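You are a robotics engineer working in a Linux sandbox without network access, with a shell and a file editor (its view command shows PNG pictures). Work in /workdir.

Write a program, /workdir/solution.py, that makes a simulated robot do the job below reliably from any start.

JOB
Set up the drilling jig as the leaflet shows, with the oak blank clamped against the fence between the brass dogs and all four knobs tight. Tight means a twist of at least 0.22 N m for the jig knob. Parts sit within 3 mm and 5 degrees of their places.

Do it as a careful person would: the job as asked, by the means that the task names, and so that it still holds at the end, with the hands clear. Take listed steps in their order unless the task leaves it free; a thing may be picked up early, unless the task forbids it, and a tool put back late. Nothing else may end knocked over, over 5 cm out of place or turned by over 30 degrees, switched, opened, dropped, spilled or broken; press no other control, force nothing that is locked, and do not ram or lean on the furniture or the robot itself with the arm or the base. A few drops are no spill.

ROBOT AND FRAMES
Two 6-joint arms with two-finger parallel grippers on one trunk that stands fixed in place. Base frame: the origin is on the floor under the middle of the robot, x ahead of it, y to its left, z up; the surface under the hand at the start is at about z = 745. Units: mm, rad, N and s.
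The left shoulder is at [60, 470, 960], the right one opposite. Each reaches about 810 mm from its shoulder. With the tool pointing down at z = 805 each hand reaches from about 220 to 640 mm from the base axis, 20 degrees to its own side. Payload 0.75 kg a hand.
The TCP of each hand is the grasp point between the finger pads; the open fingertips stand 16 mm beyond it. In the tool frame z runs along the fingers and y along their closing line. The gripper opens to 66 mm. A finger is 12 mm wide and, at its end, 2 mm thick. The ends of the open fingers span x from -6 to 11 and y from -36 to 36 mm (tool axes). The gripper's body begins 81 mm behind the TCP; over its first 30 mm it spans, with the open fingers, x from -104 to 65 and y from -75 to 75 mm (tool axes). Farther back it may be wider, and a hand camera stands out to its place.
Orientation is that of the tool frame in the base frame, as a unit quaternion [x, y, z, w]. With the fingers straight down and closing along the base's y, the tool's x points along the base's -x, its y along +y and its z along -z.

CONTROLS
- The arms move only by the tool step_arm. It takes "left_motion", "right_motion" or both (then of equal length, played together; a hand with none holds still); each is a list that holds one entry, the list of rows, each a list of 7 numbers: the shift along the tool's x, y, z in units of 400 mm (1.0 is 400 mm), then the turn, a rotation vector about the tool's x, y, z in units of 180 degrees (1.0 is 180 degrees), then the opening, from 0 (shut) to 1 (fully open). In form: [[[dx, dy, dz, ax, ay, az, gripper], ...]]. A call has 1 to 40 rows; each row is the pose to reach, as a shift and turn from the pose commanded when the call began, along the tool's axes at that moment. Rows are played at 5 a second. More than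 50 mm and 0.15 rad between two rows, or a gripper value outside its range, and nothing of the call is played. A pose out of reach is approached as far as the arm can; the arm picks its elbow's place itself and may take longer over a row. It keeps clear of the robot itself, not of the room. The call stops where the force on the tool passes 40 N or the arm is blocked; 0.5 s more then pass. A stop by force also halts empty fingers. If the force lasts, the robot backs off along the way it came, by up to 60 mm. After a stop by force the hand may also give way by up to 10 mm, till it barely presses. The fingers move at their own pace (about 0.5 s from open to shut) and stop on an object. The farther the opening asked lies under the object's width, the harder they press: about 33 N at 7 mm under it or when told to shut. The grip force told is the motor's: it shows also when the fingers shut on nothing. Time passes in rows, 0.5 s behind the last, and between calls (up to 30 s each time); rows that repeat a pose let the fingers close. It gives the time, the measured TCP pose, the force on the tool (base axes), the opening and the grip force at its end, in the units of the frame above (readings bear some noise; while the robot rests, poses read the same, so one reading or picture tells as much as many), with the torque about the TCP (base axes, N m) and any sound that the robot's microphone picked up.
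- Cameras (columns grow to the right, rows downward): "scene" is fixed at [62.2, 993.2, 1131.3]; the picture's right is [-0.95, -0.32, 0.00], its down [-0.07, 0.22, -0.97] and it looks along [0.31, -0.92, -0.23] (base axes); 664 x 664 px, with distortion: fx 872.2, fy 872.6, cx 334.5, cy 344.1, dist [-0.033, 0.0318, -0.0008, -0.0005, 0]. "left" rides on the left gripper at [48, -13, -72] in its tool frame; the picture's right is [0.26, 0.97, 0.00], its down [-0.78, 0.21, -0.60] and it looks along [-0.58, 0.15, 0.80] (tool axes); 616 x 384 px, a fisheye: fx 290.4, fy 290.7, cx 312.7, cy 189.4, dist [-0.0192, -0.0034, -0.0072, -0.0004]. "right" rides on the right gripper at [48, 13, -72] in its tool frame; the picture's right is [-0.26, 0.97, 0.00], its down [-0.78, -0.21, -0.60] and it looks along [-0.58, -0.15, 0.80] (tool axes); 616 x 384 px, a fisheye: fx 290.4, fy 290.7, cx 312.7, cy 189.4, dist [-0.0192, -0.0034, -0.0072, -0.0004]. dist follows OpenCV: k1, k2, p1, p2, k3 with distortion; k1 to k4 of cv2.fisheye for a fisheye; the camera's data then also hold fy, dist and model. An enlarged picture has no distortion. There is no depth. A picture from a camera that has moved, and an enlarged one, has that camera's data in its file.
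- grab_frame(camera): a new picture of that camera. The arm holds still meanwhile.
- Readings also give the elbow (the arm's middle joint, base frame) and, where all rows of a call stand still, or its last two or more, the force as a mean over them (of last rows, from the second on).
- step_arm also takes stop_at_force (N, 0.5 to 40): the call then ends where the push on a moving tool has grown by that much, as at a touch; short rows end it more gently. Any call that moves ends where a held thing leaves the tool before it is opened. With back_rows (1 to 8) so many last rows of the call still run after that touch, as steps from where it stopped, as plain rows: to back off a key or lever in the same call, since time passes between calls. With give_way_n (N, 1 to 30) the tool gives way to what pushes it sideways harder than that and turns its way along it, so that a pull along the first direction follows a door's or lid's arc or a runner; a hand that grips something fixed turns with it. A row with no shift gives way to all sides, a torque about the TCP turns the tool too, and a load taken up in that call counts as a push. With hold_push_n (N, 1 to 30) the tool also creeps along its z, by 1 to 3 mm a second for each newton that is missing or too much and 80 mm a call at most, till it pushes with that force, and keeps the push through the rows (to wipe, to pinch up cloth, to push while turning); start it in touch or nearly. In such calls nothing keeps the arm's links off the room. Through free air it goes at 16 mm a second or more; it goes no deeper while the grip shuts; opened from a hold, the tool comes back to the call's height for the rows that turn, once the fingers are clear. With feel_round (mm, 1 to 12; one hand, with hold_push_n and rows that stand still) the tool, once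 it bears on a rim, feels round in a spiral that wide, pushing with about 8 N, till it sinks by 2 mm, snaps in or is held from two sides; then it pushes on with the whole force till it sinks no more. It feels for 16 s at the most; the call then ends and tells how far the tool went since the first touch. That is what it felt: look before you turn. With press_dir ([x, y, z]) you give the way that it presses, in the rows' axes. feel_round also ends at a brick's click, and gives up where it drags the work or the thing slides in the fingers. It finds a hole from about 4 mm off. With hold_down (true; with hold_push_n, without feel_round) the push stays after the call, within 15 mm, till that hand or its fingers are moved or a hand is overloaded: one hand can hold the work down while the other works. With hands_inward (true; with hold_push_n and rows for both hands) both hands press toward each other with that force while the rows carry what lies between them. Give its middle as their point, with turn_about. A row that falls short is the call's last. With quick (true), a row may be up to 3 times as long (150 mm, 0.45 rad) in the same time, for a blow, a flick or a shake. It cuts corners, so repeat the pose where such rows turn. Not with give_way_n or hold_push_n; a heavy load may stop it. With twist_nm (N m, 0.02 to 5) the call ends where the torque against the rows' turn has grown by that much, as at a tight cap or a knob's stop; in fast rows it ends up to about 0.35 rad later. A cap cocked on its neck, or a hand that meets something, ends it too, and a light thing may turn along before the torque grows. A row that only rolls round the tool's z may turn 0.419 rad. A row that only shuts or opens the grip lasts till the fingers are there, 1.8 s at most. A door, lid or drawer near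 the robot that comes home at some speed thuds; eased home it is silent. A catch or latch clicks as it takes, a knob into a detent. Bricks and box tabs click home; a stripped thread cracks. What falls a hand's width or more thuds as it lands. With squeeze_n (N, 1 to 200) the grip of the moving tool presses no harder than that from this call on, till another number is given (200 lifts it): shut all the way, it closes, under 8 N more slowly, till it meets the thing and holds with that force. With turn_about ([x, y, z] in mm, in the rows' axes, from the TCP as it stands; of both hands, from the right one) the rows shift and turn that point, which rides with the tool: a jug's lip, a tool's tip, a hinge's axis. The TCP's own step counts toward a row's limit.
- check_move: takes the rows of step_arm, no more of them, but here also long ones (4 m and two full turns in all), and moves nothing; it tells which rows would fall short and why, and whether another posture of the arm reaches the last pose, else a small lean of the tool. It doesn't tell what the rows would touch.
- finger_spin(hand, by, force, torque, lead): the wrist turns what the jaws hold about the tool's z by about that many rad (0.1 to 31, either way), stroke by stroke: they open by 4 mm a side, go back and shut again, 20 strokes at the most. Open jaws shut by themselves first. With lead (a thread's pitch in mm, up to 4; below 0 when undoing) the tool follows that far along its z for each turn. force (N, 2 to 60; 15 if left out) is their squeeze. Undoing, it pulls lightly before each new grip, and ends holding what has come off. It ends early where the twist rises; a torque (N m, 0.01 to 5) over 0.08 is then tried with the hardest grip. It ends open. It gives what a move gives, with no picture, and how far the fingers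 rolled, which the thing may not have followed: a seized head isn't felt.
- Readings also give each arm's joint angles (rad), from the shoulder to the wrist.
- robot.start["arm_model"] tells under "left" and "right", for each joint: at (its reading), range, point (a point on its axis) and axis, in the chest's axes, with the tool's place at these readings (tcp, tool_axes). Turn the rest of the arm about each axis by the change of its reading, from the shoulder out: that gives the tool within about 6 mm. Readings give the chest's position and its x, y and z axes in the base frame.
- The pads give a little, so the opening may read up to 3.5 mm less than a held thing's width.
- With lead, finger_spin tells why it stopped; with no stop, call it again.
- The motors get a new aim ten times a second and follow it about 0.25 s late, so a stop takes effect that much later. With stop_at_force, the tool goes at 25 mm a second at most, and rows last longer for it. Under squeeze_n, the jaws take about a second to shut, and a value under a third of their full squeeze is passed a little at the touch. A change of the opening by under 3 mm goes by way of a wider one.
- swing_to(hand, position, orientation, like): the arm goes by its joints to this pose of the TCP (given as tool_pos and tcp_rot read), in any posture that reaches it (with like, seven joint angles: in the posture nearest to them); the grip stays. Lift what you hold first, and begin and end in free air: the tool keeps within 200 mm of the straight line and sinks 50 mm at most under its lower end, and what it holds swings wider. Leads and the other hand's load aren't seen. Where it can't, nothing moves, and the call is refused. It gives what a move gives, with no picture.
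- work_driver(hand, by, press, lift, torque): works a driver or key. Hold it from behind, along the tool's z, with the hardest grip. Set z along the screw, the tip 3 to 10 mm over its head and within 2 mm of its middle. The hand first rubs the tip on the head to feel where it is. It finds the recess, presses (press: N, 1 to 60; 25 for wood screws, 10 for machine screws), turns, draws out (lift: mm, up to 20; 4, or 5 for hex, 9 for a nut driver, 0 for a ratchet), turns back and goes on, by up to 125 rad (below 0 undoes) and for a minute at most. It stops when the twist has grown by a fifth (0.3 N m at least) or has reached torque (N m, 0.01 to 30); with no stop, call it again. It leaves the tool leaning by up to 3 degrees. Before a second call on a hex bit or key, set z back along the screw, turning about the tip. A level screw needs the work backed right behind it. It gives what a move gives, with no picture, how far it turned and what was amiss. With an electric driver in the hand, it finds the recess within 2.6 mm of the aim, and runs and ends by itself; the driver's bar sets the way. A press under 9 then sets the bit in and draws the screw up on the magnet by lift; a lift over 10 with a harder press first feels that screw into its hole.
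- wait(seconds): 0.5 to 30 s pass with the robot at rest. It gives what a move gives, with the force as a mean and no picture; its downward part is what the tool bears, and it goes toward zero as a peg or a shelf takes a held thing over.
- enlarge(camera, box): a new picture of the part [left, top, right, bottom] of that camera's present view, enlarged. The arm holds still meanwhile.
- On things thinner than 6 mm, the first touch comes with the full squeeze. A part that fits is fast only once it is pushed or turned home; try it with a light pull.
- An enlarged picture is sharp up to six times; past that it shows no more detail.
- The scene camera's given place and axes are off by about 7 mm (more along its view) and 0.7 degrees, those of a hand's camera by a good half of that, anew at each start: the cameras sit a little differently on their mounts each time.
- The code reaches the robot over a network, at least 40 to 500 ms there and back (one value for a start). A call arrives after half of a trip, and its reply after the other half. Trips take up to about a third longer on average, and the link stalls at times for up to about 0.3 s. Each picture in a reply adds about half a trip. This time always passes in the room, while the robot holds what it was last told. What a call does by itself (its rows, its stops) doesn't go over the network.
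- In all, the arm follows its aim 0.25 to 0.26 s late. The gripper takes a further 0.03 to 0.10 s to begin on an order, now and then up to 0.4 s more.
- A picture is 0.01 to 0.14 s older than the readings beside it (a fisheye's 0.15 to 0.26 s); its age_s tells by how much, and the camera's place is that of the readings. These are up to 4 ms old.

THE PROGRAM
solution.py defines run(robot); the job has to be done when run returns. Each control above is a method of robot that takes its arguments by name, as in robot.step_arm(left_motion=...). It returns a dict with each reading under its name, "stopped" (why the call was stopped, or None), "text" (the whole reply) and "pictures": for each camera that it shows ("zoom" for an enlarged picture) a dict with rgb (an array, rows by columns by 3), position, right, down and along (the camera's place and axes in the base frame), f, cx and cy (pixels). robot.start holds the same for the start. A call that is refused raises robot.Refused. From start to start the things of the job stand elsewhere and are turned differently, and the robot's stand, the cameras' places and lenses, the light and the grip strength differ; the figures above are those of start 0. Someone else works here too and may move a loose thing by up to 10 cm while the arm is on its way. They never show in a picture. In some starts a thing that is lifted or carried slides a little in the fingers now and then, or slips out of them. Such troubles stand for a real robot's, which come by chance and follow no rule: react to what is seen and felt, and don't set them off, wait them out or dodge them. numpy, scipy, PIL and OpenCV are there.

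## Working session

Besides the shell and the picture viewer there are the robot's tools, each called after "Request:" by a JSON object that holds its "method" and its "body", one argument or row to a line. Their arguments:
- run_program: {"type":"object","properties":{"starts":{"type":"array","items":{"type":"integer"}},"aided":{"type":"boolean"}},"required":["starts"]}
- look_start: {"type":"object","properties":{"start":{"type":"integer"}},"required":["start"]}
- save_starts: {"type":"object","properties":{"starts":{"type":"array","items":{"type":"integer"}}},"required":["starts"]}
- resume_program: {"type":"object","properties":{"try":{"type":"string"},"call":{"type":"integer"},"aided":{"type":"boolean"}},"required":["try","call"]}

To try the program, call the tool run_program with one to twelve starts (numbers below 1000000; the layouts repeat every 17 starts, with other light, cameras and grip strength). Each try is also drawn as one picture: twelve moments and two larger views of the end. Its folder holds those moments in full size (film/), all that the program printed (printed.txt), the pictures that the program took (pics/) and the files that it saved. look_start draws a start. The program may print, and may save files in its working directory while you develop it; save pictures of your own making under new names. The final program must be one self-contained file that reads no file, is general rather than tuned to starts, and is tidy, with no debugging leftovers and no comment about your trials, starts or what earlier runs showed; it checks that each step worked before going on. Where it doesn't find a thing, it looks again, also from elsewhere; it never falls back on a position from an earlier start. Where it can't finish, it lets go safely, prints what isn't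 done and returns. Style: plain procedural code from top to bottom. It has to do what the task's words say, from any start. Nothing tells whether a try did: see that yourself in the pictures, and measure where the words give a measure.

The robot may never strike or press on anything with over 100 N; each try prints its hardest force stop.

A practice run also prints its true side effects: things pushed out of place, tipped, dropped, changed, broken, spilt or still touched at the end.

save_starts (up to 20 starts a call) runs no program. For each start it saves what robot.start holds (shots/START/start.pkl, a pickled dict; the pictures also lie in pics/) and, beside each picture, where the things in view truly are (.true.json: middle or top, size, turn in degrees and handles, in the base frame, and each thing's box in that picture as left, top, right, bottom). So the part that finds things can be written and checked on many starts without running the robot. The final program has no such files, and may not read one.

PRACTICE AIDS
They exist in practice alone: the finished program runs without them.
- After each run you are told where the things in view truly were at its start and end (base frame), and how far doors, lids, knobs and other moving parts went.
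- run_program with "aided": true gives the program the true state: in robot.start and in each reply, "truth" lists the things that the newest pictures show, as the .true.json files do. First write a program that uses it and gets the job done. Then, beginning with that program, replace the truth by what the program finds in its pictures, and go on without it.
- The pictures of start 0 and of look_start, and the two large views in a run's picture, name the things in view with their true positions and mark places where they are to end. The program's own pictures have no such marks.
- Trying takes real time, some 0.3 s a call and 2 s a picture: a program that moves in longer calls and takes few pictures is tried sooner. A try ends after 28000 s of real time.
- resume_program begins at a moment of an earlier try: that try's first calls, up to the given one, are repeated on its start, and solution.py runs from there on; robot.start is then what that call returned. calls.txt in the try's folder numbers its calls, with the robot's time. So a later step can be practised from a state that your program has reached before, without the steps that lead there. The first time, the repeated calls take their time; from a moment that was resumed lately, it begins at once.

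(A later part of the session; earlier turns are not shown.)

```bash
cd /workdir; ls; ls src dev bak; cmp solution.py bak/final_033.py && echo same; ls runs | tail -30
```

```text
bak
dev
pics
runs
shots
solution.py
src
start0
v
bak:
a
b
c
d
e
final_033.py

dev:
D.pkl
__pycache__
c.sh
calls.py
cases.pkl
core.py
core_old.py
ctl.py
det0.pkl
det10.pkl
det11.pkl
det12.pkl
det14.pkl
det15.pkl
det16.pkl
det3.pkl
det4.pkl
det6.pkl
det7.pkl
det8.pkl
dv.py
e1.py
e2.py
e3.py
e4.py
e5.py
ed.py
ed1.py
ed2.py
ed3.py
ed4.py
ends.py
ex.py
f1.py
f10.py
f2.py
f3.py
f4.py
f5.py
f6.py
f7.py
f8.py
f9.py
fit0.pkl
fit13.pkl
fit5.pkl
full.py
grips.pkl
kin.py
mock.py
near.py
old
show.py
show.sh
sol_021.py
sv0.pkl
sv10.pkl
sv11.pkl
sv12.pkl
sv14.pkl
sv15.pkl
sv16.pkl
sv3.pkl
sv4.pkl
sv6.pkl
sv7.pkl
sv8.pkl
t1.py
t10.py
t11.py
t12.py
t13.py
t14.py
t15.py
t16.py
t17.py
t18.py
t19.py
t2.py
t20.py
t21.py
t22.py
t23.py
t24.py
t25.py
t26.py
t27.py
t28.py
t3.py
t30.py
t31.py
t32.py
t33.py
t34.py
t35.py
t36.py
t37.py
t38.py
t39.py
t4.py
t40.py
t41.py
t42.py
t43.py
t44.py
t45.py
t46.py
t47.py
t48.py
t49.py
t5.py
t50.py
t51.out
t51.py
t52.py
t53.py
t6.py
t60.py
t61.py
t62.py
t63.py
t64.py
t65.py
t66.py
t67.py
t68.py
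t7.py
t8.py
t9.py
tstat.py
vis.py
wcases.pkl
wrap.py

src:
build.sh
devtail.py
exphead.py
final.sh
mk.sh
p1.py
p2.py
p3.py
p4.py
p5.py
p6.py
p7.py
p8.py
same
031_start65
031_start66
031_start67
031_start68
031_start69
032_start70
032_start71
032_start72
032_start73
032_start74
032_start75
032_start76
032_start77
032_start78
032_start79
032_start80
032_start81
033_start82
033_start83
033_start84
033_start85
033_start86
033_start87
033_start88
033_start89
033_start90
033_start91
033_start92
033_start93
034_start89
```

```bash
cd /workdir; cat src/exphead.py; cat src/mk.sh; cat src/build.sh; cat src/final.sh; cat src/devtail.py
```

```text
def load_state(path):
    n,W,A,P=pickle.load(open(path,'rb')); rb=WORLD['robot']; WORLD.update(W); ARMS.clear(); ARMS.update(A); PARTS[:]=P; rb.n=n; WORLD['log']=Log(); note(rb.start)
    for p in PARTS+[WORLD['plate']]: p.setdefault('pushes',[])
    for a in ARMS.values():
        if a['doubt'].shape!=(12,12): a['doubt']=np.diag([2,4,3,2,2,2,1,2,2,1,1,1])**2/1e6
def of(kind): return [p for p in PARTS if p['kind']==kind]
def extra(r): return ' | '.join(l for l in r['text'].split('\n') if not l.startswith(('left','right','chest','time')))
def step_home(k): return STEPS[k][0],STEPS[k][2]
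def truth_near(h,name,T,tag):
    r=WORLD['robot'].grab_frame(camera=h); v=make_view(h,r['pictures'][h]); L=r['truth']; L=L if isinstance(L,list) else L.get('things',L)
    pl=[t for t in L if 'plate' in t['name']]
    c=[t for t in L if name in t['name']]
    if c:
        t=min(c,key=lambda t:length(np.array(t['centre'])-T)); print('TRUTH',tag,'mine',T,'true',t['centre'],t['foot_top_z'],'tilt',t['tilt'],'diff',np.array(t['centre'])-T,'plate',pl and pl[0]['centre'],WORLD['plate']['pose'][:3,3],'tool',true_pose(h)[:3,3])
    else: print('TRUTH',tag,'not seen')
    WORLD['log'].append((tag,v,'plate',WORLD['plate'].copy())); return v
def job(robot):
    WORLD.clear(); WORLD['robot']=robot; body(robot)
#!/bin/bash
cd /workdir; src/build.sh; cat dev/full.py src/exphead.py dev/$1 > solution.py
#!/bin/bash
cd /workdir/src; cat p[0-9].py > /workdir/dev/core.py; cat p[0-9].py devtail.py > /workdir/dev/full.py
#!/bin/bash
cd /workdir; src/build.sh; grep -v '# dev$' dev/core.py > solution.py
python - <<'PY'
import ast,builtins,re
s=open('/workdir/solution.py').read(); t=ast.parse(s)
top=set()
for n in t.body:
    if isinstance(n,(ast.FunctionDef,ast.ClassDef)): top.add(n.name)
    elif isinstance(n,(ast.Import,ast.ImportFrom)): top|={(a.asname or a.name) for a in n.names}
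    elif isinstance(n,ast.Assign):
        for g in n.targets: top|={x.id for x in ast.walk(g) if isinstance(x,ast.Name)}
loads=[x.id for x in ast.walk(t) if isinstance(x,ast.Name) and isinstance(x.ctx,ast.Load)]
print('unused top-level:',[n for n in top if n not in loads])
for f in t.body:
    if isinstance(f,ast.FunctionDef):
        st={x.id for x in ast.walk(f) if isinstance(x,ast.Name) and isinstance(x.ctx,ast.Store)}
        args={x.arg for x in ast.walk(f) if isinstance(x,ast.arg)}
        inner={x.name for x in ast.walk(f) if isinstance(x,(ast.FunctionDef,ast.ExceptHandler)) and x.name}
        ld={x.id for x in ast.walk(f) if isinstance(x,ast.Name) and isinstance(x.ctx,ast.Load)}
        u=(st|args)-ld-{'_'}; 
        if u: print(f.name,'unused',u)
        u=ld-st-args-inner-top-set(dir(builtins))
        if u: print(f.name,'UNDEFINED',u)
print([l.strip()[:100] for l in s.split('\n') if re.search(r"print\(|'log'|traceback|keep_state|truth|open\(",l)])
print(len(s.split('\n')),'lines; longest',max(map(len,s.split('\n'))))
PY


import contextlib, pickle, time, traceback
np.set_printoptions(suppress=True, linewidth=220, precision=1)
class Budget(BaseException): pass
class Abort(BaseException): pass
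class Proxy:
    def __init__(s,robot,n=0): s.r=robot; s.start=robot.start; s.Refused=robot.Refused; s.n=n; s.log=[]; s.limit=n+200; s.truth=None
    def __getattr__(s,name):
        f=getattr(s.r,name)
        def g(**kw):
            if s.n>s.limit: s.limit+=60; raise Budget()
            t=time.time(); before={h:a['command'].copy() for h,a in ARMS.items()}; r=f(**kw); s.n+=1
            s.log.append(dict(before=before,kw=kw,n=s.n,name=name,dt=time.time()-t,rows=len((kw.get('left_motion') or kw.get('right_motion') or [[]])[0]),r={k:v for k,v in r.items() if k not in('pictures','truth')}) if name!='grab_frame' else dict(s.log[-1] if s.log else dict(r={}),n=s.n,name=name,rows=0,before=before,dt=time.time()-t))
            odd=' | '.join(l for l in r['text'].split('\n') if not l.startswith(('left','right','chest','time','stops so far'))) if name=='step_arm' else ''
            if r.get('stopped') or odd: print('#',s.n,'STOPPED' if r.get('stopped') else 'NOTE',r.get('stopped'),odd[:200])
            s.truth=r.get('truth')
            return r
        return g
def keep_state(k):
    W={a:b for a,b in WORLD.items() if a not in('robot','log')}; pickle.dump((WORLD['robot'].n,W,ARMS,PARTS),open(f'state{k}.pkl','wb')); dump()
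def dump():
    pickle.dump(list(WORLD.get('log',[])),open('views.pkl','wb')); pickle.dump(WORLD['robot'].log,open('calls.pkl','wb'))
class Log(list):
    def append(s,e):
        t,v,k,f=e
        if 'packed' not in v: v['packed']=dict(v,rgb=cv2.imencode('.jpg',v['rgb'],[cv2.IMWRITE_JPEG_QUALITY,97,cv2.IMWRITE_JPEG_SAMPLING_FACTOR,cv2.IMWRITE_JPEG_SAMPLING_FACTOR_444])[1],clear=np.packbits(v['clear']),open=np.packbits(v['open']),call=WORLD['robot'].n) if 'rgb' in v else {}
        list.append(s,(t,v['packed'],k,dict(f,others=things())))
    def __iadd__(s,L):
        for e in L: s.append(e)
        return s
job=run
import os
START=int(os.getcwd().split('start')[-1]) if 'start' in os.getcwd() else -1
SKIP={}; BUDGET=420; FAILS=[]; TRIED=[]; MAXFAIL=1
DROPPING=False; TIGHTEN=True; ARMED=[]; RNG=np.random.default_rng(START+1)
DROPS=[*RNG.choice([2,3,13,14],2,False),*RNG.choice([4,5,15,16],2,False),*RNG.choice([0,1,6,7,8,9,10,11,12],2,False)]
NAMES={'insert':'insert','fence':'fence','blank':'blank','dog':'dog','post':'post','arm':'clamp arm','washer':'washer','knob':'knob'}
real_look,real_send,real_approach,real_tighten,real_look_for=look,send,approach,tighten,look_for
SEEN={}
def look(h):
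    v=real_look(h); L=WORLD['robot'].truth
    if L:
        L=L if isinstance(L,list) else L.get('things',L); v['truth']=L
        for t in L: SEEN[t['name'],tuple(np.round(t['centre']))]=t
    return v
def look_for(kind,last=None):
    SEEN.clear(); t=time.time(); n=WORLD['robot'].n; ok=real_look_for(kind,last)
    known=[middle_of(kind,p['pose']) for p in PARTS if p['kind']==kind and p['pose'] is not None and (p['home'] is not None or not p['failed'])]
    print('LOOKED',kind,ok,'last',last is not None and last[:3,3],'calls',WORLD['robot'].n-n,'%.0fs'%(time.time()-t),'truth',[(np.round(t['centre']).tolist(),t.get('tilt')) for t in SEEN.values() if NAMES[kind] in t['name'] and 'strip' not in t['name'] and all(length(k-t['centre'])>12 for k in known)])
    return ok
def approach(plan,seat_of):
    if ARMED==['step']: ARMED[:]=['now']
    return real_approach(plan,seat_of)
def send(h,commands,openings=None,**o):
    if ARMED==['now'] and len(commands)>4 and ARMS[h]['held']:
        ARMED.clear(); k=int(RNG.integers(1,len(commands)-2)); part=ARMS[h]['held']
        real_send(h,commands[:k+2],[0]*k+[min(66,part['width']+6)]*2); print('DROPPED',part['kind'],held_pose(h)[:3,3],'in plate',apply(inv(WORLD['plate']['pose']),held_pose(h)[:3,3]))
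        return dict(real_send(h,[commands[k+1]]*4,0),stopped='dev drop')
    return real_send(h,commands,openings,**o)
def tighten(part,home): return real_tighten(part,home) if TIGHTEN else True
real_step=do_step
def do_step(kind,home):
    k=[i for i,s in enumerate(STEPS) if s[0]==kind and length(home[:3,3]-s[2][:3,3])<1][0]; rb=WORLD['robot']
    if k in SKIP.get(START,()): return
    rb.limit=rb.n+BUDGET+200*(kind=='knob' and TIGHTEN); ARMED[:]=['step']*(DROPPING and k in DROPS and k not in TRIED)
    try: real_step(kind,home)
    except Budget as e:
        print('STEP FAILED',k,kind,repr(e)); FAILS.append(k); rb.limit=rb.n+80; clear_hands()
        if len(FAILS)>=MAXFAIL: raise Abort()
    except Exception as e:
        TRIED.append(k)
        if TRIED.count(k)<2: raise
        print('STEP FAILED',k,kind,repr(e)); FAILS.append(k); rb.limit=rb.n+80; clear_hands()
        if len(FAILS)>=MAXFAIL: raise Abort()
    rb.limit=rb.n+80
def run(robot):
    t0=time.time(); rb=Proxy(robot)
    with open('out.txt','w',buffering=1) as f, contextlib.redirect_stdout(f):
        try: job(rb)
        except BaseException: traceback.print_exc(file=f)
        dump(); print('fails',FAILS,'calls',rb.n,'real %d'%(time.time()-t0))
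    print(''.join(open('out.txt').readlines()[-2:])[:300])
```

```bash
cd /workdir; cat src/p6.py
```

```text
# ---------------------------------------------------------------- handling

SHOULDER_ONLY = np.eye(6)[1]


def joints_along(h, poses):
    """Joint targets for poses near by, without those that are out of reach or beyond the wrist's stop."""
    targets = [ARMS[h]['q']]
    for q in (joints_near(h, T) for T in poses):
        if q is not None and np.abs(q - targets[-1]).max() < 2.5:
            targets.append(q)
    return targets[1:] or targets


def line_to(h, T):
    """Joint targets along the straight line to a pose near by."""
    start = true_pose(h)
    d = gap(start, T)
    count = int(length(d[:3]) / 15 + length(d[3:]) / 0.15) + 1
    return joints_along(h, [pose(start[:3, 3] + d[:3] * s, rot(d[3:] * s) @ start[:3, :3]) for s in np.arange(1, count + 1) / count])


def move_to(h, T, pace, **options):
    return not drive(h, line_to(h, T), pace, **options)['stopped']


def lever(h, point):
    """How a point of the tool moves, and how the tool turns, with each joint."""
    T, J = chain(h, ARMS[h]['q'], True)
    return np.vstack([J[:3] + np.cross(J[3:].T, T[:3, :3] @ point).T, J[3:]])


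def miss_below(h, T, point):
    """By how much a point would miss its place in T if the shoulder alone lowered it, and that shoulder angle."""
    now, arc = true_pose(h), lever(h, point)[:, 1]
    miss = np.r_[apply(T, point) - apply(now, point), gap(now, T)[3:]]
    return miss - arc * miss[2] / arc[2], miss[2] / arc[2]


def wrist_step(h, point, miss):
    L, weight = lever(h, point), np.array([1, 1, 0, 15, 15, 80])
    L = L - np.outer(L[:, 1], L[2]) / L[2, 1]
    return np.r_[0, 0, 0, np.linalg.lstsq(L[:, 3:] * weight[:, None], miss * weight, rcond=None)[0]]


def poise(h, T, point, height, pace):
    """Go to where the shoulder alone would lower the tool by height onto T."""
    q = joints_near(h, T)
    if q is not None:
        move_to(h, true_pose(h, q + SHOULDER_ONLY * height / lever(h, point)[2, 1]), pace)


def line_up(h, T, point, within, turn_within=0.02):
    """The big joints stick and jump, so the wrist does the fine aiming over T."""
    for _ in range(6):
        miss, fall = miss_below(h, T, point)
        if length(miss[:2]) > 3.5 or length(miss[3:5]) > 0.03 or fall < 0.003:
            poise(h, T, point, 12, 4.0)
            poise(h, T, point, 6, 2.0)
        elif length(miss[:2]) > within or abs(miss[5]) > turn_within:
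            drive(h, [ARMS[h]['q'] + wrist_step(h, point, miss)], 1.0)
        else:
            break


def shoulder(h, angle, pace=2.0):
    return drive(h, [ARMS[h]['q'] + angle * SHOULDER_ONLY], pace, free=False)


def dab(h, T, point, push=0.011):
    """Lower the tool onto T by the shoulder, and on by an angle that presses with a few newtons."""
    return shoulder(h, miss_below(h, T, point)[1] + push)


def stir(h, T, point, radius, turn, phase):
    """Keep pressing and rub the point round its place in T."""
    arm, miss = ARMS[h], miss_below(h, T, point)[0]
    ring = [np.r_[radius * size * rot((phase + k * 1.1) * Z) @ X, 0, 0, turn * np.sin(1.9 * k + phase)]
            for k, size in enumerate([0.4, 0.6, 0.8, 1, 1, 1, 1, 1, 0.7, 0.5, 0])]
    commands = np.array(lead(h, arm['q'], [arm['q'] + wrist_step(h, point, miss + step) for step in ring], 9.0)[0])
    commands[:, 1] = arm['command'][1] + 0.002
    return send(h, commands)


def set_fingers(h, opening, rows=4, **options):
    arm = ARMS[h]
    send(h, [arm['q'] + arm['lag'][:, 0]] * rows, float(np.clip(opening, 0, FULL_OPENING)), **options)
    return arm['width']


def holding(h):
    arm = ARMS[h]
    return -5 < arm['width'] - arm['held']['width'] < 3.5


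def flipped(h):
    """Whether a washer has tipped over between the fingers, so that they hold it by its faces."""
    return ARMS[h]['held']['kind'] == 'washer' and 0.8 < ARMS[h]['width'] < 4


def held_pose(h):
    return true_pose(h) @ ARMS[h]['held']['grip']


def widest_opening(part, T, width):
    """Share the free room round the part between the inside and the outside of the fingers."""
    heights = height_map(things(part))
    for extra in (14, 11, 8, 6):
        if headroom(widened(heights, extra // 2 - 1), apply(T, fingers(width + extra))) > 0.5:
            return min(width + extra, FULL_OPENING)
    return width + 4


def withdraw(h, opening=FULL_OPENING):
    """Draw the fingers out backwards, and rise."""
    T = true_pose(h)
    back = Z - T[:3, 2]
    move_to(h, shifted(T, back / length(back) * 22), 7.0, free=False)
    move_to(h, shifted(T, back / length(back) * 22 + 26 * Z), 13.0, opening=opening, rest=2)


def lose(part, T):
    """Note that a part is not at T, where it was thought to be."""
    part.update(pose=None, home=None, last=T)
    for arm in ARMS.values():
        if arm['held'] is part:
            arm['held'] = None


def find_again(part, T, view):
    """The pose of a part that is to be picked up, from a close view; None if it is not there."""
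    kind, others = part['kind'], things(part)
    spread = (4, 4, 1, 1, 1, 4 if SHAPES[kind]['period'] or abs(T[2, 2]) < 0.5 else 0.01)
    if kind == 'washer' and T[2, 2] < 0.94:
        spread = (4, 4, 1, 6, 6, 6)
    fits = [fit(kind, T, [view], spread, (10, 7, 4, 3, 2, 2), others, by_colour=2)]
    if fits[0]['match'] < 0.85:
        fits += [fit(kind, shifted(T, [dx, dy, 0]), [view], spread, (7, 4, 3, 2, 2), others) for dx, dy in product((0, -4, 4), repeat=2)]
    found = max(fits, key=lambda f: f['match'] * f['good'])
    if kind == 'arm':
        reverse = fit(kind, found['pose'] @ spin(np.pi), [view], spread, (4, 3, 2, 2), others)
        found = reverse if reverse['match'] > found['match'] + 0.04 else found
    fill = filled(kind, found['pose'], [view], others)
    WORLD['log'].append(('pick', view, kind, found))  # dev
    print('pick', kind, view['hand'], 'tilt %.0f' % np.degrees(np.arccos(-view['tool'][2, 2])), T[:3, 3], gap(T, found['pose'])[:3], 'match %.2f seen %.2f fill %.2f' % (found['match'], found['seen'], fill))  # dev
    there = belief(kind, found['match'], fill * 2.2) > 0.52 or (kind == 'washer' and found['match'] > 0.7)
    return found['pose'] if there else None


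def pick(plan):
    """Look at the part once more from close by, grasp it and lift it clear."""
    part, h, G, width = plan['part'], plan['hand'], plan['grasp']['pose'], plan['grasp']['width']
    arm = ARMS[h]
    part['failed'].append(plan['key'])
    if not travel(h, shifted(plan['source'] @ G, 48 * Z), FULL_OPENING):
        return False
    found = find_again(part, plan['source'], look(h))
    if found is None:
        WORLD['refuted'].append((part['kind'], middle_of(part['kind'], part['pose'])))
        lose(part, part['pose'])
        return False
    part['pose'], T = found, found @ G
    if length(gap(found, plan['source'])[3:]) > 2:
        return False
    move_to(h, shifted(T, 22 * Z), 13.0, opening=widest_opening(part, T, width))
    poise(h, T, 10 * Z, 6, 4.0)
    line_up(h, T, 10 * Z, 1.0, 0.03)
    for _ in range(2):
        if miss_below(h, T, 10 * Z)[1] > 0.002:
            dab(h, T, 10 * Z, 0.0)
    miss = apply(T, 10 * Z) - apply(true_pose(h), 10 * Z)  # dev
    opening = arm['opening']
    if plan['grasp'].get('scrapes') or miss_below(h, T, 10 * Z)[1] > 0.006:
        dab(h, T, 10 * Z, 0.012 * plan['grasp'].get('scrapes', 0))
        send(h, [arm['command']] * 5, 0)
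    else:
        set_fingers(h, 0, 5)
    grip = inv(true_pose(h)) @ part['pose']
    grip[1, 3] -= apply(grip, apply(G, 12 * Z))[1]
    width = width if plan['grasp']['exact'] else float(np.clip(arm['width'] + 1, width - 5, width + 3))
    part.update(grip=grip, settled=grip, width=width, last=part['pose'], pose=None)
    arm['held'] = part
    print('  miss', miss, apply(T, 10 * Z) - apply(true_pose(h), 10 * Z), 'width', arm['width'])  # dev
    if holding(h) or flipped(h):
        move_to(h, shifted(true_pose(h), 30 * Z), 10.0, free=False)
    if flipped(h):
        shed(h)
    elif not holding(h):
        lose(part, part['last'])
        set_fingers(h, opening)
        withdraw(h)
    return arm['held'] is part


def let_go(h, spare=4.0):
    """Open the fingers a little and draw them out."""
    part, T = ARMS[h]['held'], held_pose(h)
    if holding(h):
        part['pose'], ARMS[h]['held'] = T, None
    else:
        lose(part, T)
    set_fingers(h, part['width'] + spare)
    withdraw(h)


def measure_grip(h, view):
    """Correct where the held part sits in the fingers from a picture of it: near where it settled there,
    unless the picture clearly shows that it has slid or swung."""
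    part, tool, others = ARMS[h]['held'], view['tool'], things()
    kind, reaches = part['kind'], (8, 6, 4, 3, 2, 2)
    spread = (2, 0.7, 0.6, 1.2, 1.2, 1.5) if kind in ('dog', 'post') else (2, 0.7, 1.5, 1.5, 3, 1.5)
    found = fit(kind, tool @ part['settled'], [view], spread, reaches, others, tool)
    if found['match'] < 0.8:
        starts = [tool @ about(8 * Z, [dx, 0, dz, 0, swing, 0]) @ part['settled']
                  for dx, dz, swing in product((-5, 0, 5), (-4, 0, 5), (-0.3, -0.12, 0, 0.12, 0.3))]
        other = max((fit(kind, T, [view], (3, 1, 3, 2, 6, 2), reaches, others, tool) for T in starts), key=lambda f: f['good'] * f['match'])
        print('  regrip? %.2f %d -> %.2f %d' % (found['match'], found['good'], other['match'], other['good']), gap(found['pose'], other['pose']) * [1, 1, 1, 57, 57, 57])  # dev
        if other['match'] > max(found['match'] + 0.15, 0.65) and other['good'] > max(1.15 * found['good'], 18):
            found, part['settled'] = other, inv(tool) @ other['pose']
    WORLD['log'].append(('grip', view, kind, found))  # dev
    print('  grip', gap(part['grip'], inv(tool) @ found['pose']) * [1, 1, 1, 57, 57, 57], 'match %.2f good %d' % (found['match'], found['good']))  # dev
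    part['grip'] = inv(tool) @ found['pose']


def fits_there(h, T):
    """Whether the arm reaches T with the gripper's body clear."""
    return joints_for(h, T) is not None and headroom(height_map(things()), apply(T, BODY)) > 2


def move_plate(T):
    """Note the plate's new place, and with it that of all that is on it."""
    WORLD['plate']['pose'] = pose([*T[:2, 3], MAT], rot(heading(T) * Z))
    for part in mounted():
        part['pose'] = WORLD['plate']['pose'] @ part['home']


def in_the_way():
    return things(WORLD['plate']) + [(arm['held']['kind'], held_pose(h)) for h, arm in ARMS.items() if arm['held']]


def measure_plate(view):
    """The plate's pose as this view shows it, or None if it is not where it was. The fence, once on, shows it too."""
    plate, riders = WORLD['plate'], [('fence', part['home']) for part in mounted() if part['kind'] == 'fence']
    found = fit('plate', plate['pose'], [view], (1.3, 1.3, 0.8, 0.2, 0.2, 0.5), (8, 5, 3, 2, 2), in_the_way(), riders=riders)
    WORLD['log'].append(('plate', view, 'plate', found))  # dev
    print('  plate', gap(plate['pose'], found['pose']) * [1, 1, 1, 57, 57, 57], 'match %.2f good %d' % (found['match'], found['good']), np.sqrt(np.diag(found['covariance']))[:3])  # dev
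    if found['match'] < 0.5:
        return None
    move_plate(found['pose'])
    return found['pose']


def follow_plate(view):
    """Fit the plate where it was, or else some centimetres from there, with all that is on it."""
    best, held = dict(match=-1, good=1), [(arm['held']['kind'], held_pose(h)) for h, arm in ARMS.items() if arm['held']]
    for dx, dy, turn in sorted(product((0, -14, 14, -28, 28), (0, -14, 14, -28, 28), (0, -0.07, 0.07)), key=length):
        if best['match'] < 0.75:
            T = WORLD['plate']['pose'] @ pose([dx, dy, 0], rot(turn * Z))
            found = fit('plate', T, [view], (5, 5, 1, 0.25, 0.25, 2), (12, 8, 5, 3, 2, 2), [(p['kind'], T @ p['home']) for p in mounted()] + held)
            best = max(best, found, key=lambda f: f['match'] * f['good'])
    return best


def overview(h):
    """Measure the whole plate, and the fence on it, from farther away; returns the view."""
    plate = WORLD['plate']
    for yaw in (0.0, 0.6, -0.6):
        centre = apply(plate['pose'], [0, 0, 30])
        view = inspect(h, centre, 250 + 100 * abs(yaw), yaw) or views_of([centre], 300, yaw)[0]
        found = follow_plate(view)
        WORLD['log'].append(('over', view, 'plate', found))  # dev
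        print('  overview', gap(plate['pose'], found['pose']) * [1, 1, 1, 57, 57, 57], 'match %.2f good %d' % (found['match'], found['good']))  # dev
        found = found if found['match'] > 0.6 else search_plate(view)
        if found:
            break
    else:
        raise GaveUp('the plate is not to be seen')
    move_plate(found['pose'])
    for part in mounted():
        if part['kind'] == 'fence':
            fence = fit('fence', found['pose'] @ part['home'], [view], (1, 1, 0.2, 0.1, 0.1, 0.5), (5, 3, 2, 2), things(part, plate))
            print('  fence', gap(part['home'], inv(found['pose']) @ fence['pose']) * [1, 1, 1, 57, 57, 57], 'match %.2f' % fence['match'])  # dev
            part['home'] = inv(found['pose']) @ fence['pose']
    return view


def set_down(h, spot, lands):
    """Lower the held part to a pose from which it comes to rest as lands, and let it go.
    If it has swung too far in the fingers for that, it is let go as it hangs."""
    part = ARMS[h]['held']
    planned = spot @ GRASPS[part['kind']][part['failed'][-1][1]]['pose']
    travel(h, shifted(planned, 30 * Z))
    if holding(h):
        measure_grip(h, look(h))
        T, points = spot @ inv(part['grip']), part_points(part['kind'])
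        if not fits_there(h, T):
            T = shifted(planned, (apply(spot, points)[:, 2].min() - apply(planned @ part['grip'], points)[:, 2].min()) * Z)
        poise(h, T, part['grip'][:3, 3], 6, 5.0)
        dab(h, T, part['grip'][:3, 3], 0.005)
    print('  set down', spot[:3, 3], gap(spot, held_pose(h)) * [1, 1, 1, 57, 57, 57])  # dev
    if flipped(h):
        shed(h)
    else:
        let_go(h, 8.0)
    if part['pose'] is not None:
        part['pose'] = pose([*part['pose'][:2, 3], lands[2, 3]], lands[:3, :3])


def shed(h):
    """The part has tipped over between the fingers: let it fall from low over a free spot, leaning so that it lands flat."""
    part = ARMS[h]['held']
    kind, key, maps = part['kind'], part['failed'][-1], clearance_maps(things())
    holds = [hold for spot in free_spots(kind, pose(), maps, 30) for hold in holds_at(kind, shifted(spot, 14 * Z), maps, [key]).values()]
    if holds:
        spot = min(holds, key=lambda hold: hold[0])[1]
        travel(h, spot @ spin(0.4, X) @ GRASPS[kind][key[1]]['pose'])
    let_go(h, 8.0)


# ---------------------------------------------------------------- putting parts in

# free: where the part is let go, from its home; stages: how far above that it meets an edge, how
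# widely it is stirred and turned there to find its way in, and the height to which it then goes down
FITS = {
    'insert': dict(free=(0, 0, 9), stages=[(9, 1.2, 0.012, 0)]),
    'fence': dict(free=(0, 0, 0), stages=[(49, 1.0, 0.008, 0)]),
    'blank': dict(free=(-20, 0, 8), stages=[(12, 1.2, 0.01, 0)]),
    'arm': dict(free=(0, 0, 0), stages=[(27, 1.3, 0, 15), (9, 0, 0.035, 0)]),
    'dog': dict(free=(0, 0, 0), stages=[(18, 1.3, 0, 0)]),
    'post': dict(free=(0, 0, 0), stages=[(18, 1.3, 0, 0)]),
    'washer': dict(free=(0, 0, 4.5), stages=[(8.5, 1.2, 0, 0)]),
    'knob': dict(free=(0, 0, 11), stages=[(0, 1.2, 0, None)]),
}


def end_heights(h, seat):
    """How high the ends of the held part's underside are over its seat."""
    _, _, half_x, half_y, _, _ = SHAPES[ARMS[h]['held']['kind']]['solids'][0]
    return apply(held_pose(h), np.outer([-0.8, 0.8], X) * half_x * bool(half_y))[:, 2] - seat[2, 3]


def height_over(h, seat):
    return end_heights(h, seat).max()


def has_sunk(h, seat, level, enough):
    """Whether the pressed part has passed the edge at that level; in doubt it is pressed on from where it is."""
    if level - enough < height_over(h, seat) < level - 1.8:
        shoulder(h, 0.01)
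    return height_over(h, seat) < level - enough


def find_way_in(h, seat_of, level, radius, turn, down_to):
    """Dab the part onto its seat, and then all round it, until it sinks past the edge at that level and on down to a height."""
    part, seat, enough = ARMS[h]['held'], seat_of(False), 3.0 if down_to is None else 4.0
    for attempt in range(12):
        if attempt:
            shoulder(h, -0.015, 3.0)
        if attempt % 2 == 1 and holding(h):
            seat = seat_of(True)
        wide, phase = np.sqrt(max(attempt - 1, 0)) * 0.6, 2.4 * attempt
        aim = seat @ pose(wide * radius * rot(phase * Z) @ X, rot(wide * turn * np.sin(1.7 * phase) * Z))
        T, foot = shifted(aim @ inv(part['grip']), level * Z), part['grip'][:3, 3]
        if not holding(h) or not fits_there(h, T):
            return False
        line_up(h, T, foot, 0.5, turn / 2 or 0.03)
        before = miss_below(h, T, foot)[0]  # dev
        dab(h, T, foot)
        if height_over(h, seat) > level - 0.3:
            dab(h, T, foot, 0.016)
        print('  dab', attempt, 'aim', gap(seat, aim)[[0, 1, 5]] * [1, 1, 57], 'poised', -before[[0, 1, 3, 4, 5]] * [1, 1, 57, 57, 57], 'landed', (gap(seat, held_pose(h)) - level * np.r_[Z, 0, 0, 0]) * [1, 1, 1, 57, 57, 57], 'F', WORLD['robot'].log[-1]['r'][h + '_ft_force'][2])  # dev
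        if not has_sunk(h, seat, level, enough):
            stir(h, T, foot, radius, turn, phase)
            print('    stirred', (gap(seat, held_pose(h)) - level * np.r_[Z, 0, 0, 0]) * [1, 1, 1, 57, 57, 57], 'F', WORLD['robot'].log[-1]['r'][h + '_ft_force'][2])  # dev
            if not has_sunk(h, seat, level, enough):
                continue
        if down_to is None or sink(h, seat, down_to) < max(down_to + 5, level - 9):
            return holding(h)
        print('  not in', end_heights(h, seat))  # dev
        move_to(h, shifted(true_pose(h), (level + 2 - end_heights(h, seat).min()) * Z), 4.0, free=False)
    return False


def sink(h, seat, level):
    """Lower the part step by step to a height over its seat, stirring it where it sticks; returns the height reached.
    A long part may only have tipped in the fingers, with one end caught, which a picture shows."""
    part, stuck = ARMS[h]['held'], 0
    while stuck < 3 and holding(h):
        now, before = held_pose(h), height_over(h, seat)
        height = max(level - 1.5 * (level == 0), before - 10)
        T = pose([*(now[:2, 3] + seat[:2, 3]) / 2, seat[2, 3] + height], seat[:3, :3]) @ inv(part['grip'])
        move_to(h, T, 3.5, free=False)
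        print('  sink', (gap(seat, held_pose(h)) - level * np.r_[Z, 0, 0, 0]) * [1, 1, 1, 57, 57, 57], 'F', WORLD['robot'].log[-1]['r'][h + '_ft_force'])  # dev
        if height_over(h, seat) < level + 2.5:
            break
        if height_over(h, seat) > before - 3:
            stuck += 1
            stir(h, true_pose(h), part['grip'][:3, 3], 0.8, 0, stuck)
    if SHAPES[part['kind']]['solids'][0][3] and holding(h):
        measure_grip(h, look(h))
        print('  ends', end_heights(h, seat) - level)  # dev
    return height_over(h, seat)


def seat_finder(plan):
    """A function that gives the pose at which the part is to be let go, if asked from a new picture."""
    h, relative, plates = plan['hand'], inv(WORLD['plate']['pose']) @ plan['target'], [WORLD['plate']['pose']]

    def seat_of(anew):
        if anew:
            view = look(h)
            measure_grip(h, view)
            found = measure_plate(view)
            WORLD['plate']['astray'] = found is None
            plates.append(WORLD['plate']['pose'] if found is None else found)
        return plates[-1] @ relative
    return seat_of


def approach(plan, seat_of):
    """Carry the part over its place, measure both and come down close."""
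    h, part = plan['hand'], plan['part']
    level, relative = FITS[part['kind']]['stages'][0][0], inv(WORLD['plate']['pose']) @ plan['target']
    for attempt in range(2):
        if attempt:
            overview(h)
        if not travel(h, shifted(WORLD['plate']['pose'] @ relative @ inv(part['grip']), (level + 22) * Z)) or not holding(h):
            return False
        seat = seat_of(True)
        if not WORLD['plate']['astray']:
            break
    poise(h, shifted(seat @ inv(part['grip']), level * Z), part['grip'][:3, 3], 6, 3.5)
    return holding(h)


def put_in(plan):
    """Bring the held part to its seat; says whether it is there, ready to be let go."""
    h, kind, seat_of = plan['hand'], plan['part']['kind'], seat_finder(plan)
    if not approach(plan, seat_of):
        return False
    if kind == 'knob':
        return start_thread(h, seat_of)
    return all(find_way_in(h, seat_of, *stage) for stage in FITS[kind]['stages'])


# shifts (x, z) and turns from a place, from which fits begin when a part is checked there
CHECKS = {'insert': [(0, 0, 0)], 'washer': [(0, 0, 0), (0, 2.5, 0)],
          'knob': list(product([0], (0, -2.5, 2.5), (0, 0.35, -0.35))),
          'blank': list(product((0, -4, -8), (0, 4), (0, 0.06, -0.06))),
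          **{kind: [(0, dz, 0) for dz in (0, 4, 8, 13, 19, 25, 31, 37, 43) if dz <= FITS[kind]['stages'][0][0] + 1]
             for kind in ('fence', 'arm', 'dog', 'post')}}


def see_at(part, place, view):
    """Fit a part near a place on the plate; the result's pose is in the plate's frame.
    In its pocket the insert shows as an inlay, outlined all round by a dark gap."""
    kind, plate = part['kind'].replace('insert', 'inlay'), measure_plate(view)
    plate = WORLD['plate']['pose'] if plate is None else plate
    play = {'blank': 4.0, 'knob': 1.5}.get(kind, 0.6)
    fits = [fit(kind, plate @ shifted(place, [dx, 0, dz]) @ spin(turn), [view], (play, play, 3, 2, 2, 20 if kind == 'knob' else 2),
                (8, 5, 3, 2, 2), things(part), plate) for dx, dz, turn in CHECKS[part['kind']]]
    found = max(fits, key=lambda f: f['match'] * min(f['good'], 25))
    fill = 1.0 if kind == 'washer' else filled(kind, found['pose'], [view], things(part))
    WORLD['log'].append(('home', view, kind, found))  # dev
    print('  home', gap(place, inv(plate) @ found['pose']) * [1, 1, 1, 57, 57, 57], 'match %.2f good %d fill %.2f' % (found['match'], found['good'], fill))  # dev
    sight = view['camera'][:3, 3] - apply(found['pose'], 40 * Z)
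    vague = kind in ('dog', 'post') and (length(sight[:2]) < 0.33 * sight[2] or found['good'] < 16)
    sure = found['match'] * min(1.0, fill / 0.45) > 0.52 and found['good'] > 10 and not vague
    return dict(found, pose=inv(plate) @ found['pose'], world=found['pose'], sure=sure)


def check_at(h, part, place):
    """The fit of a part near a place on the plate, from here or else from other sides; None if it is not there."""
    found = see_at(part, place, look(h))
    for yaw in (0.0, 0.7, -0.7):
        if not found['sure']:
            for view in views_of([apply(WORLD['plate']['pose'], place[:3, 3] + 15 * Z)], 170, yaw, 15 if not yaw else 5):
                found = see_at(part, place, view)
    return found if found['sure'] else None
```

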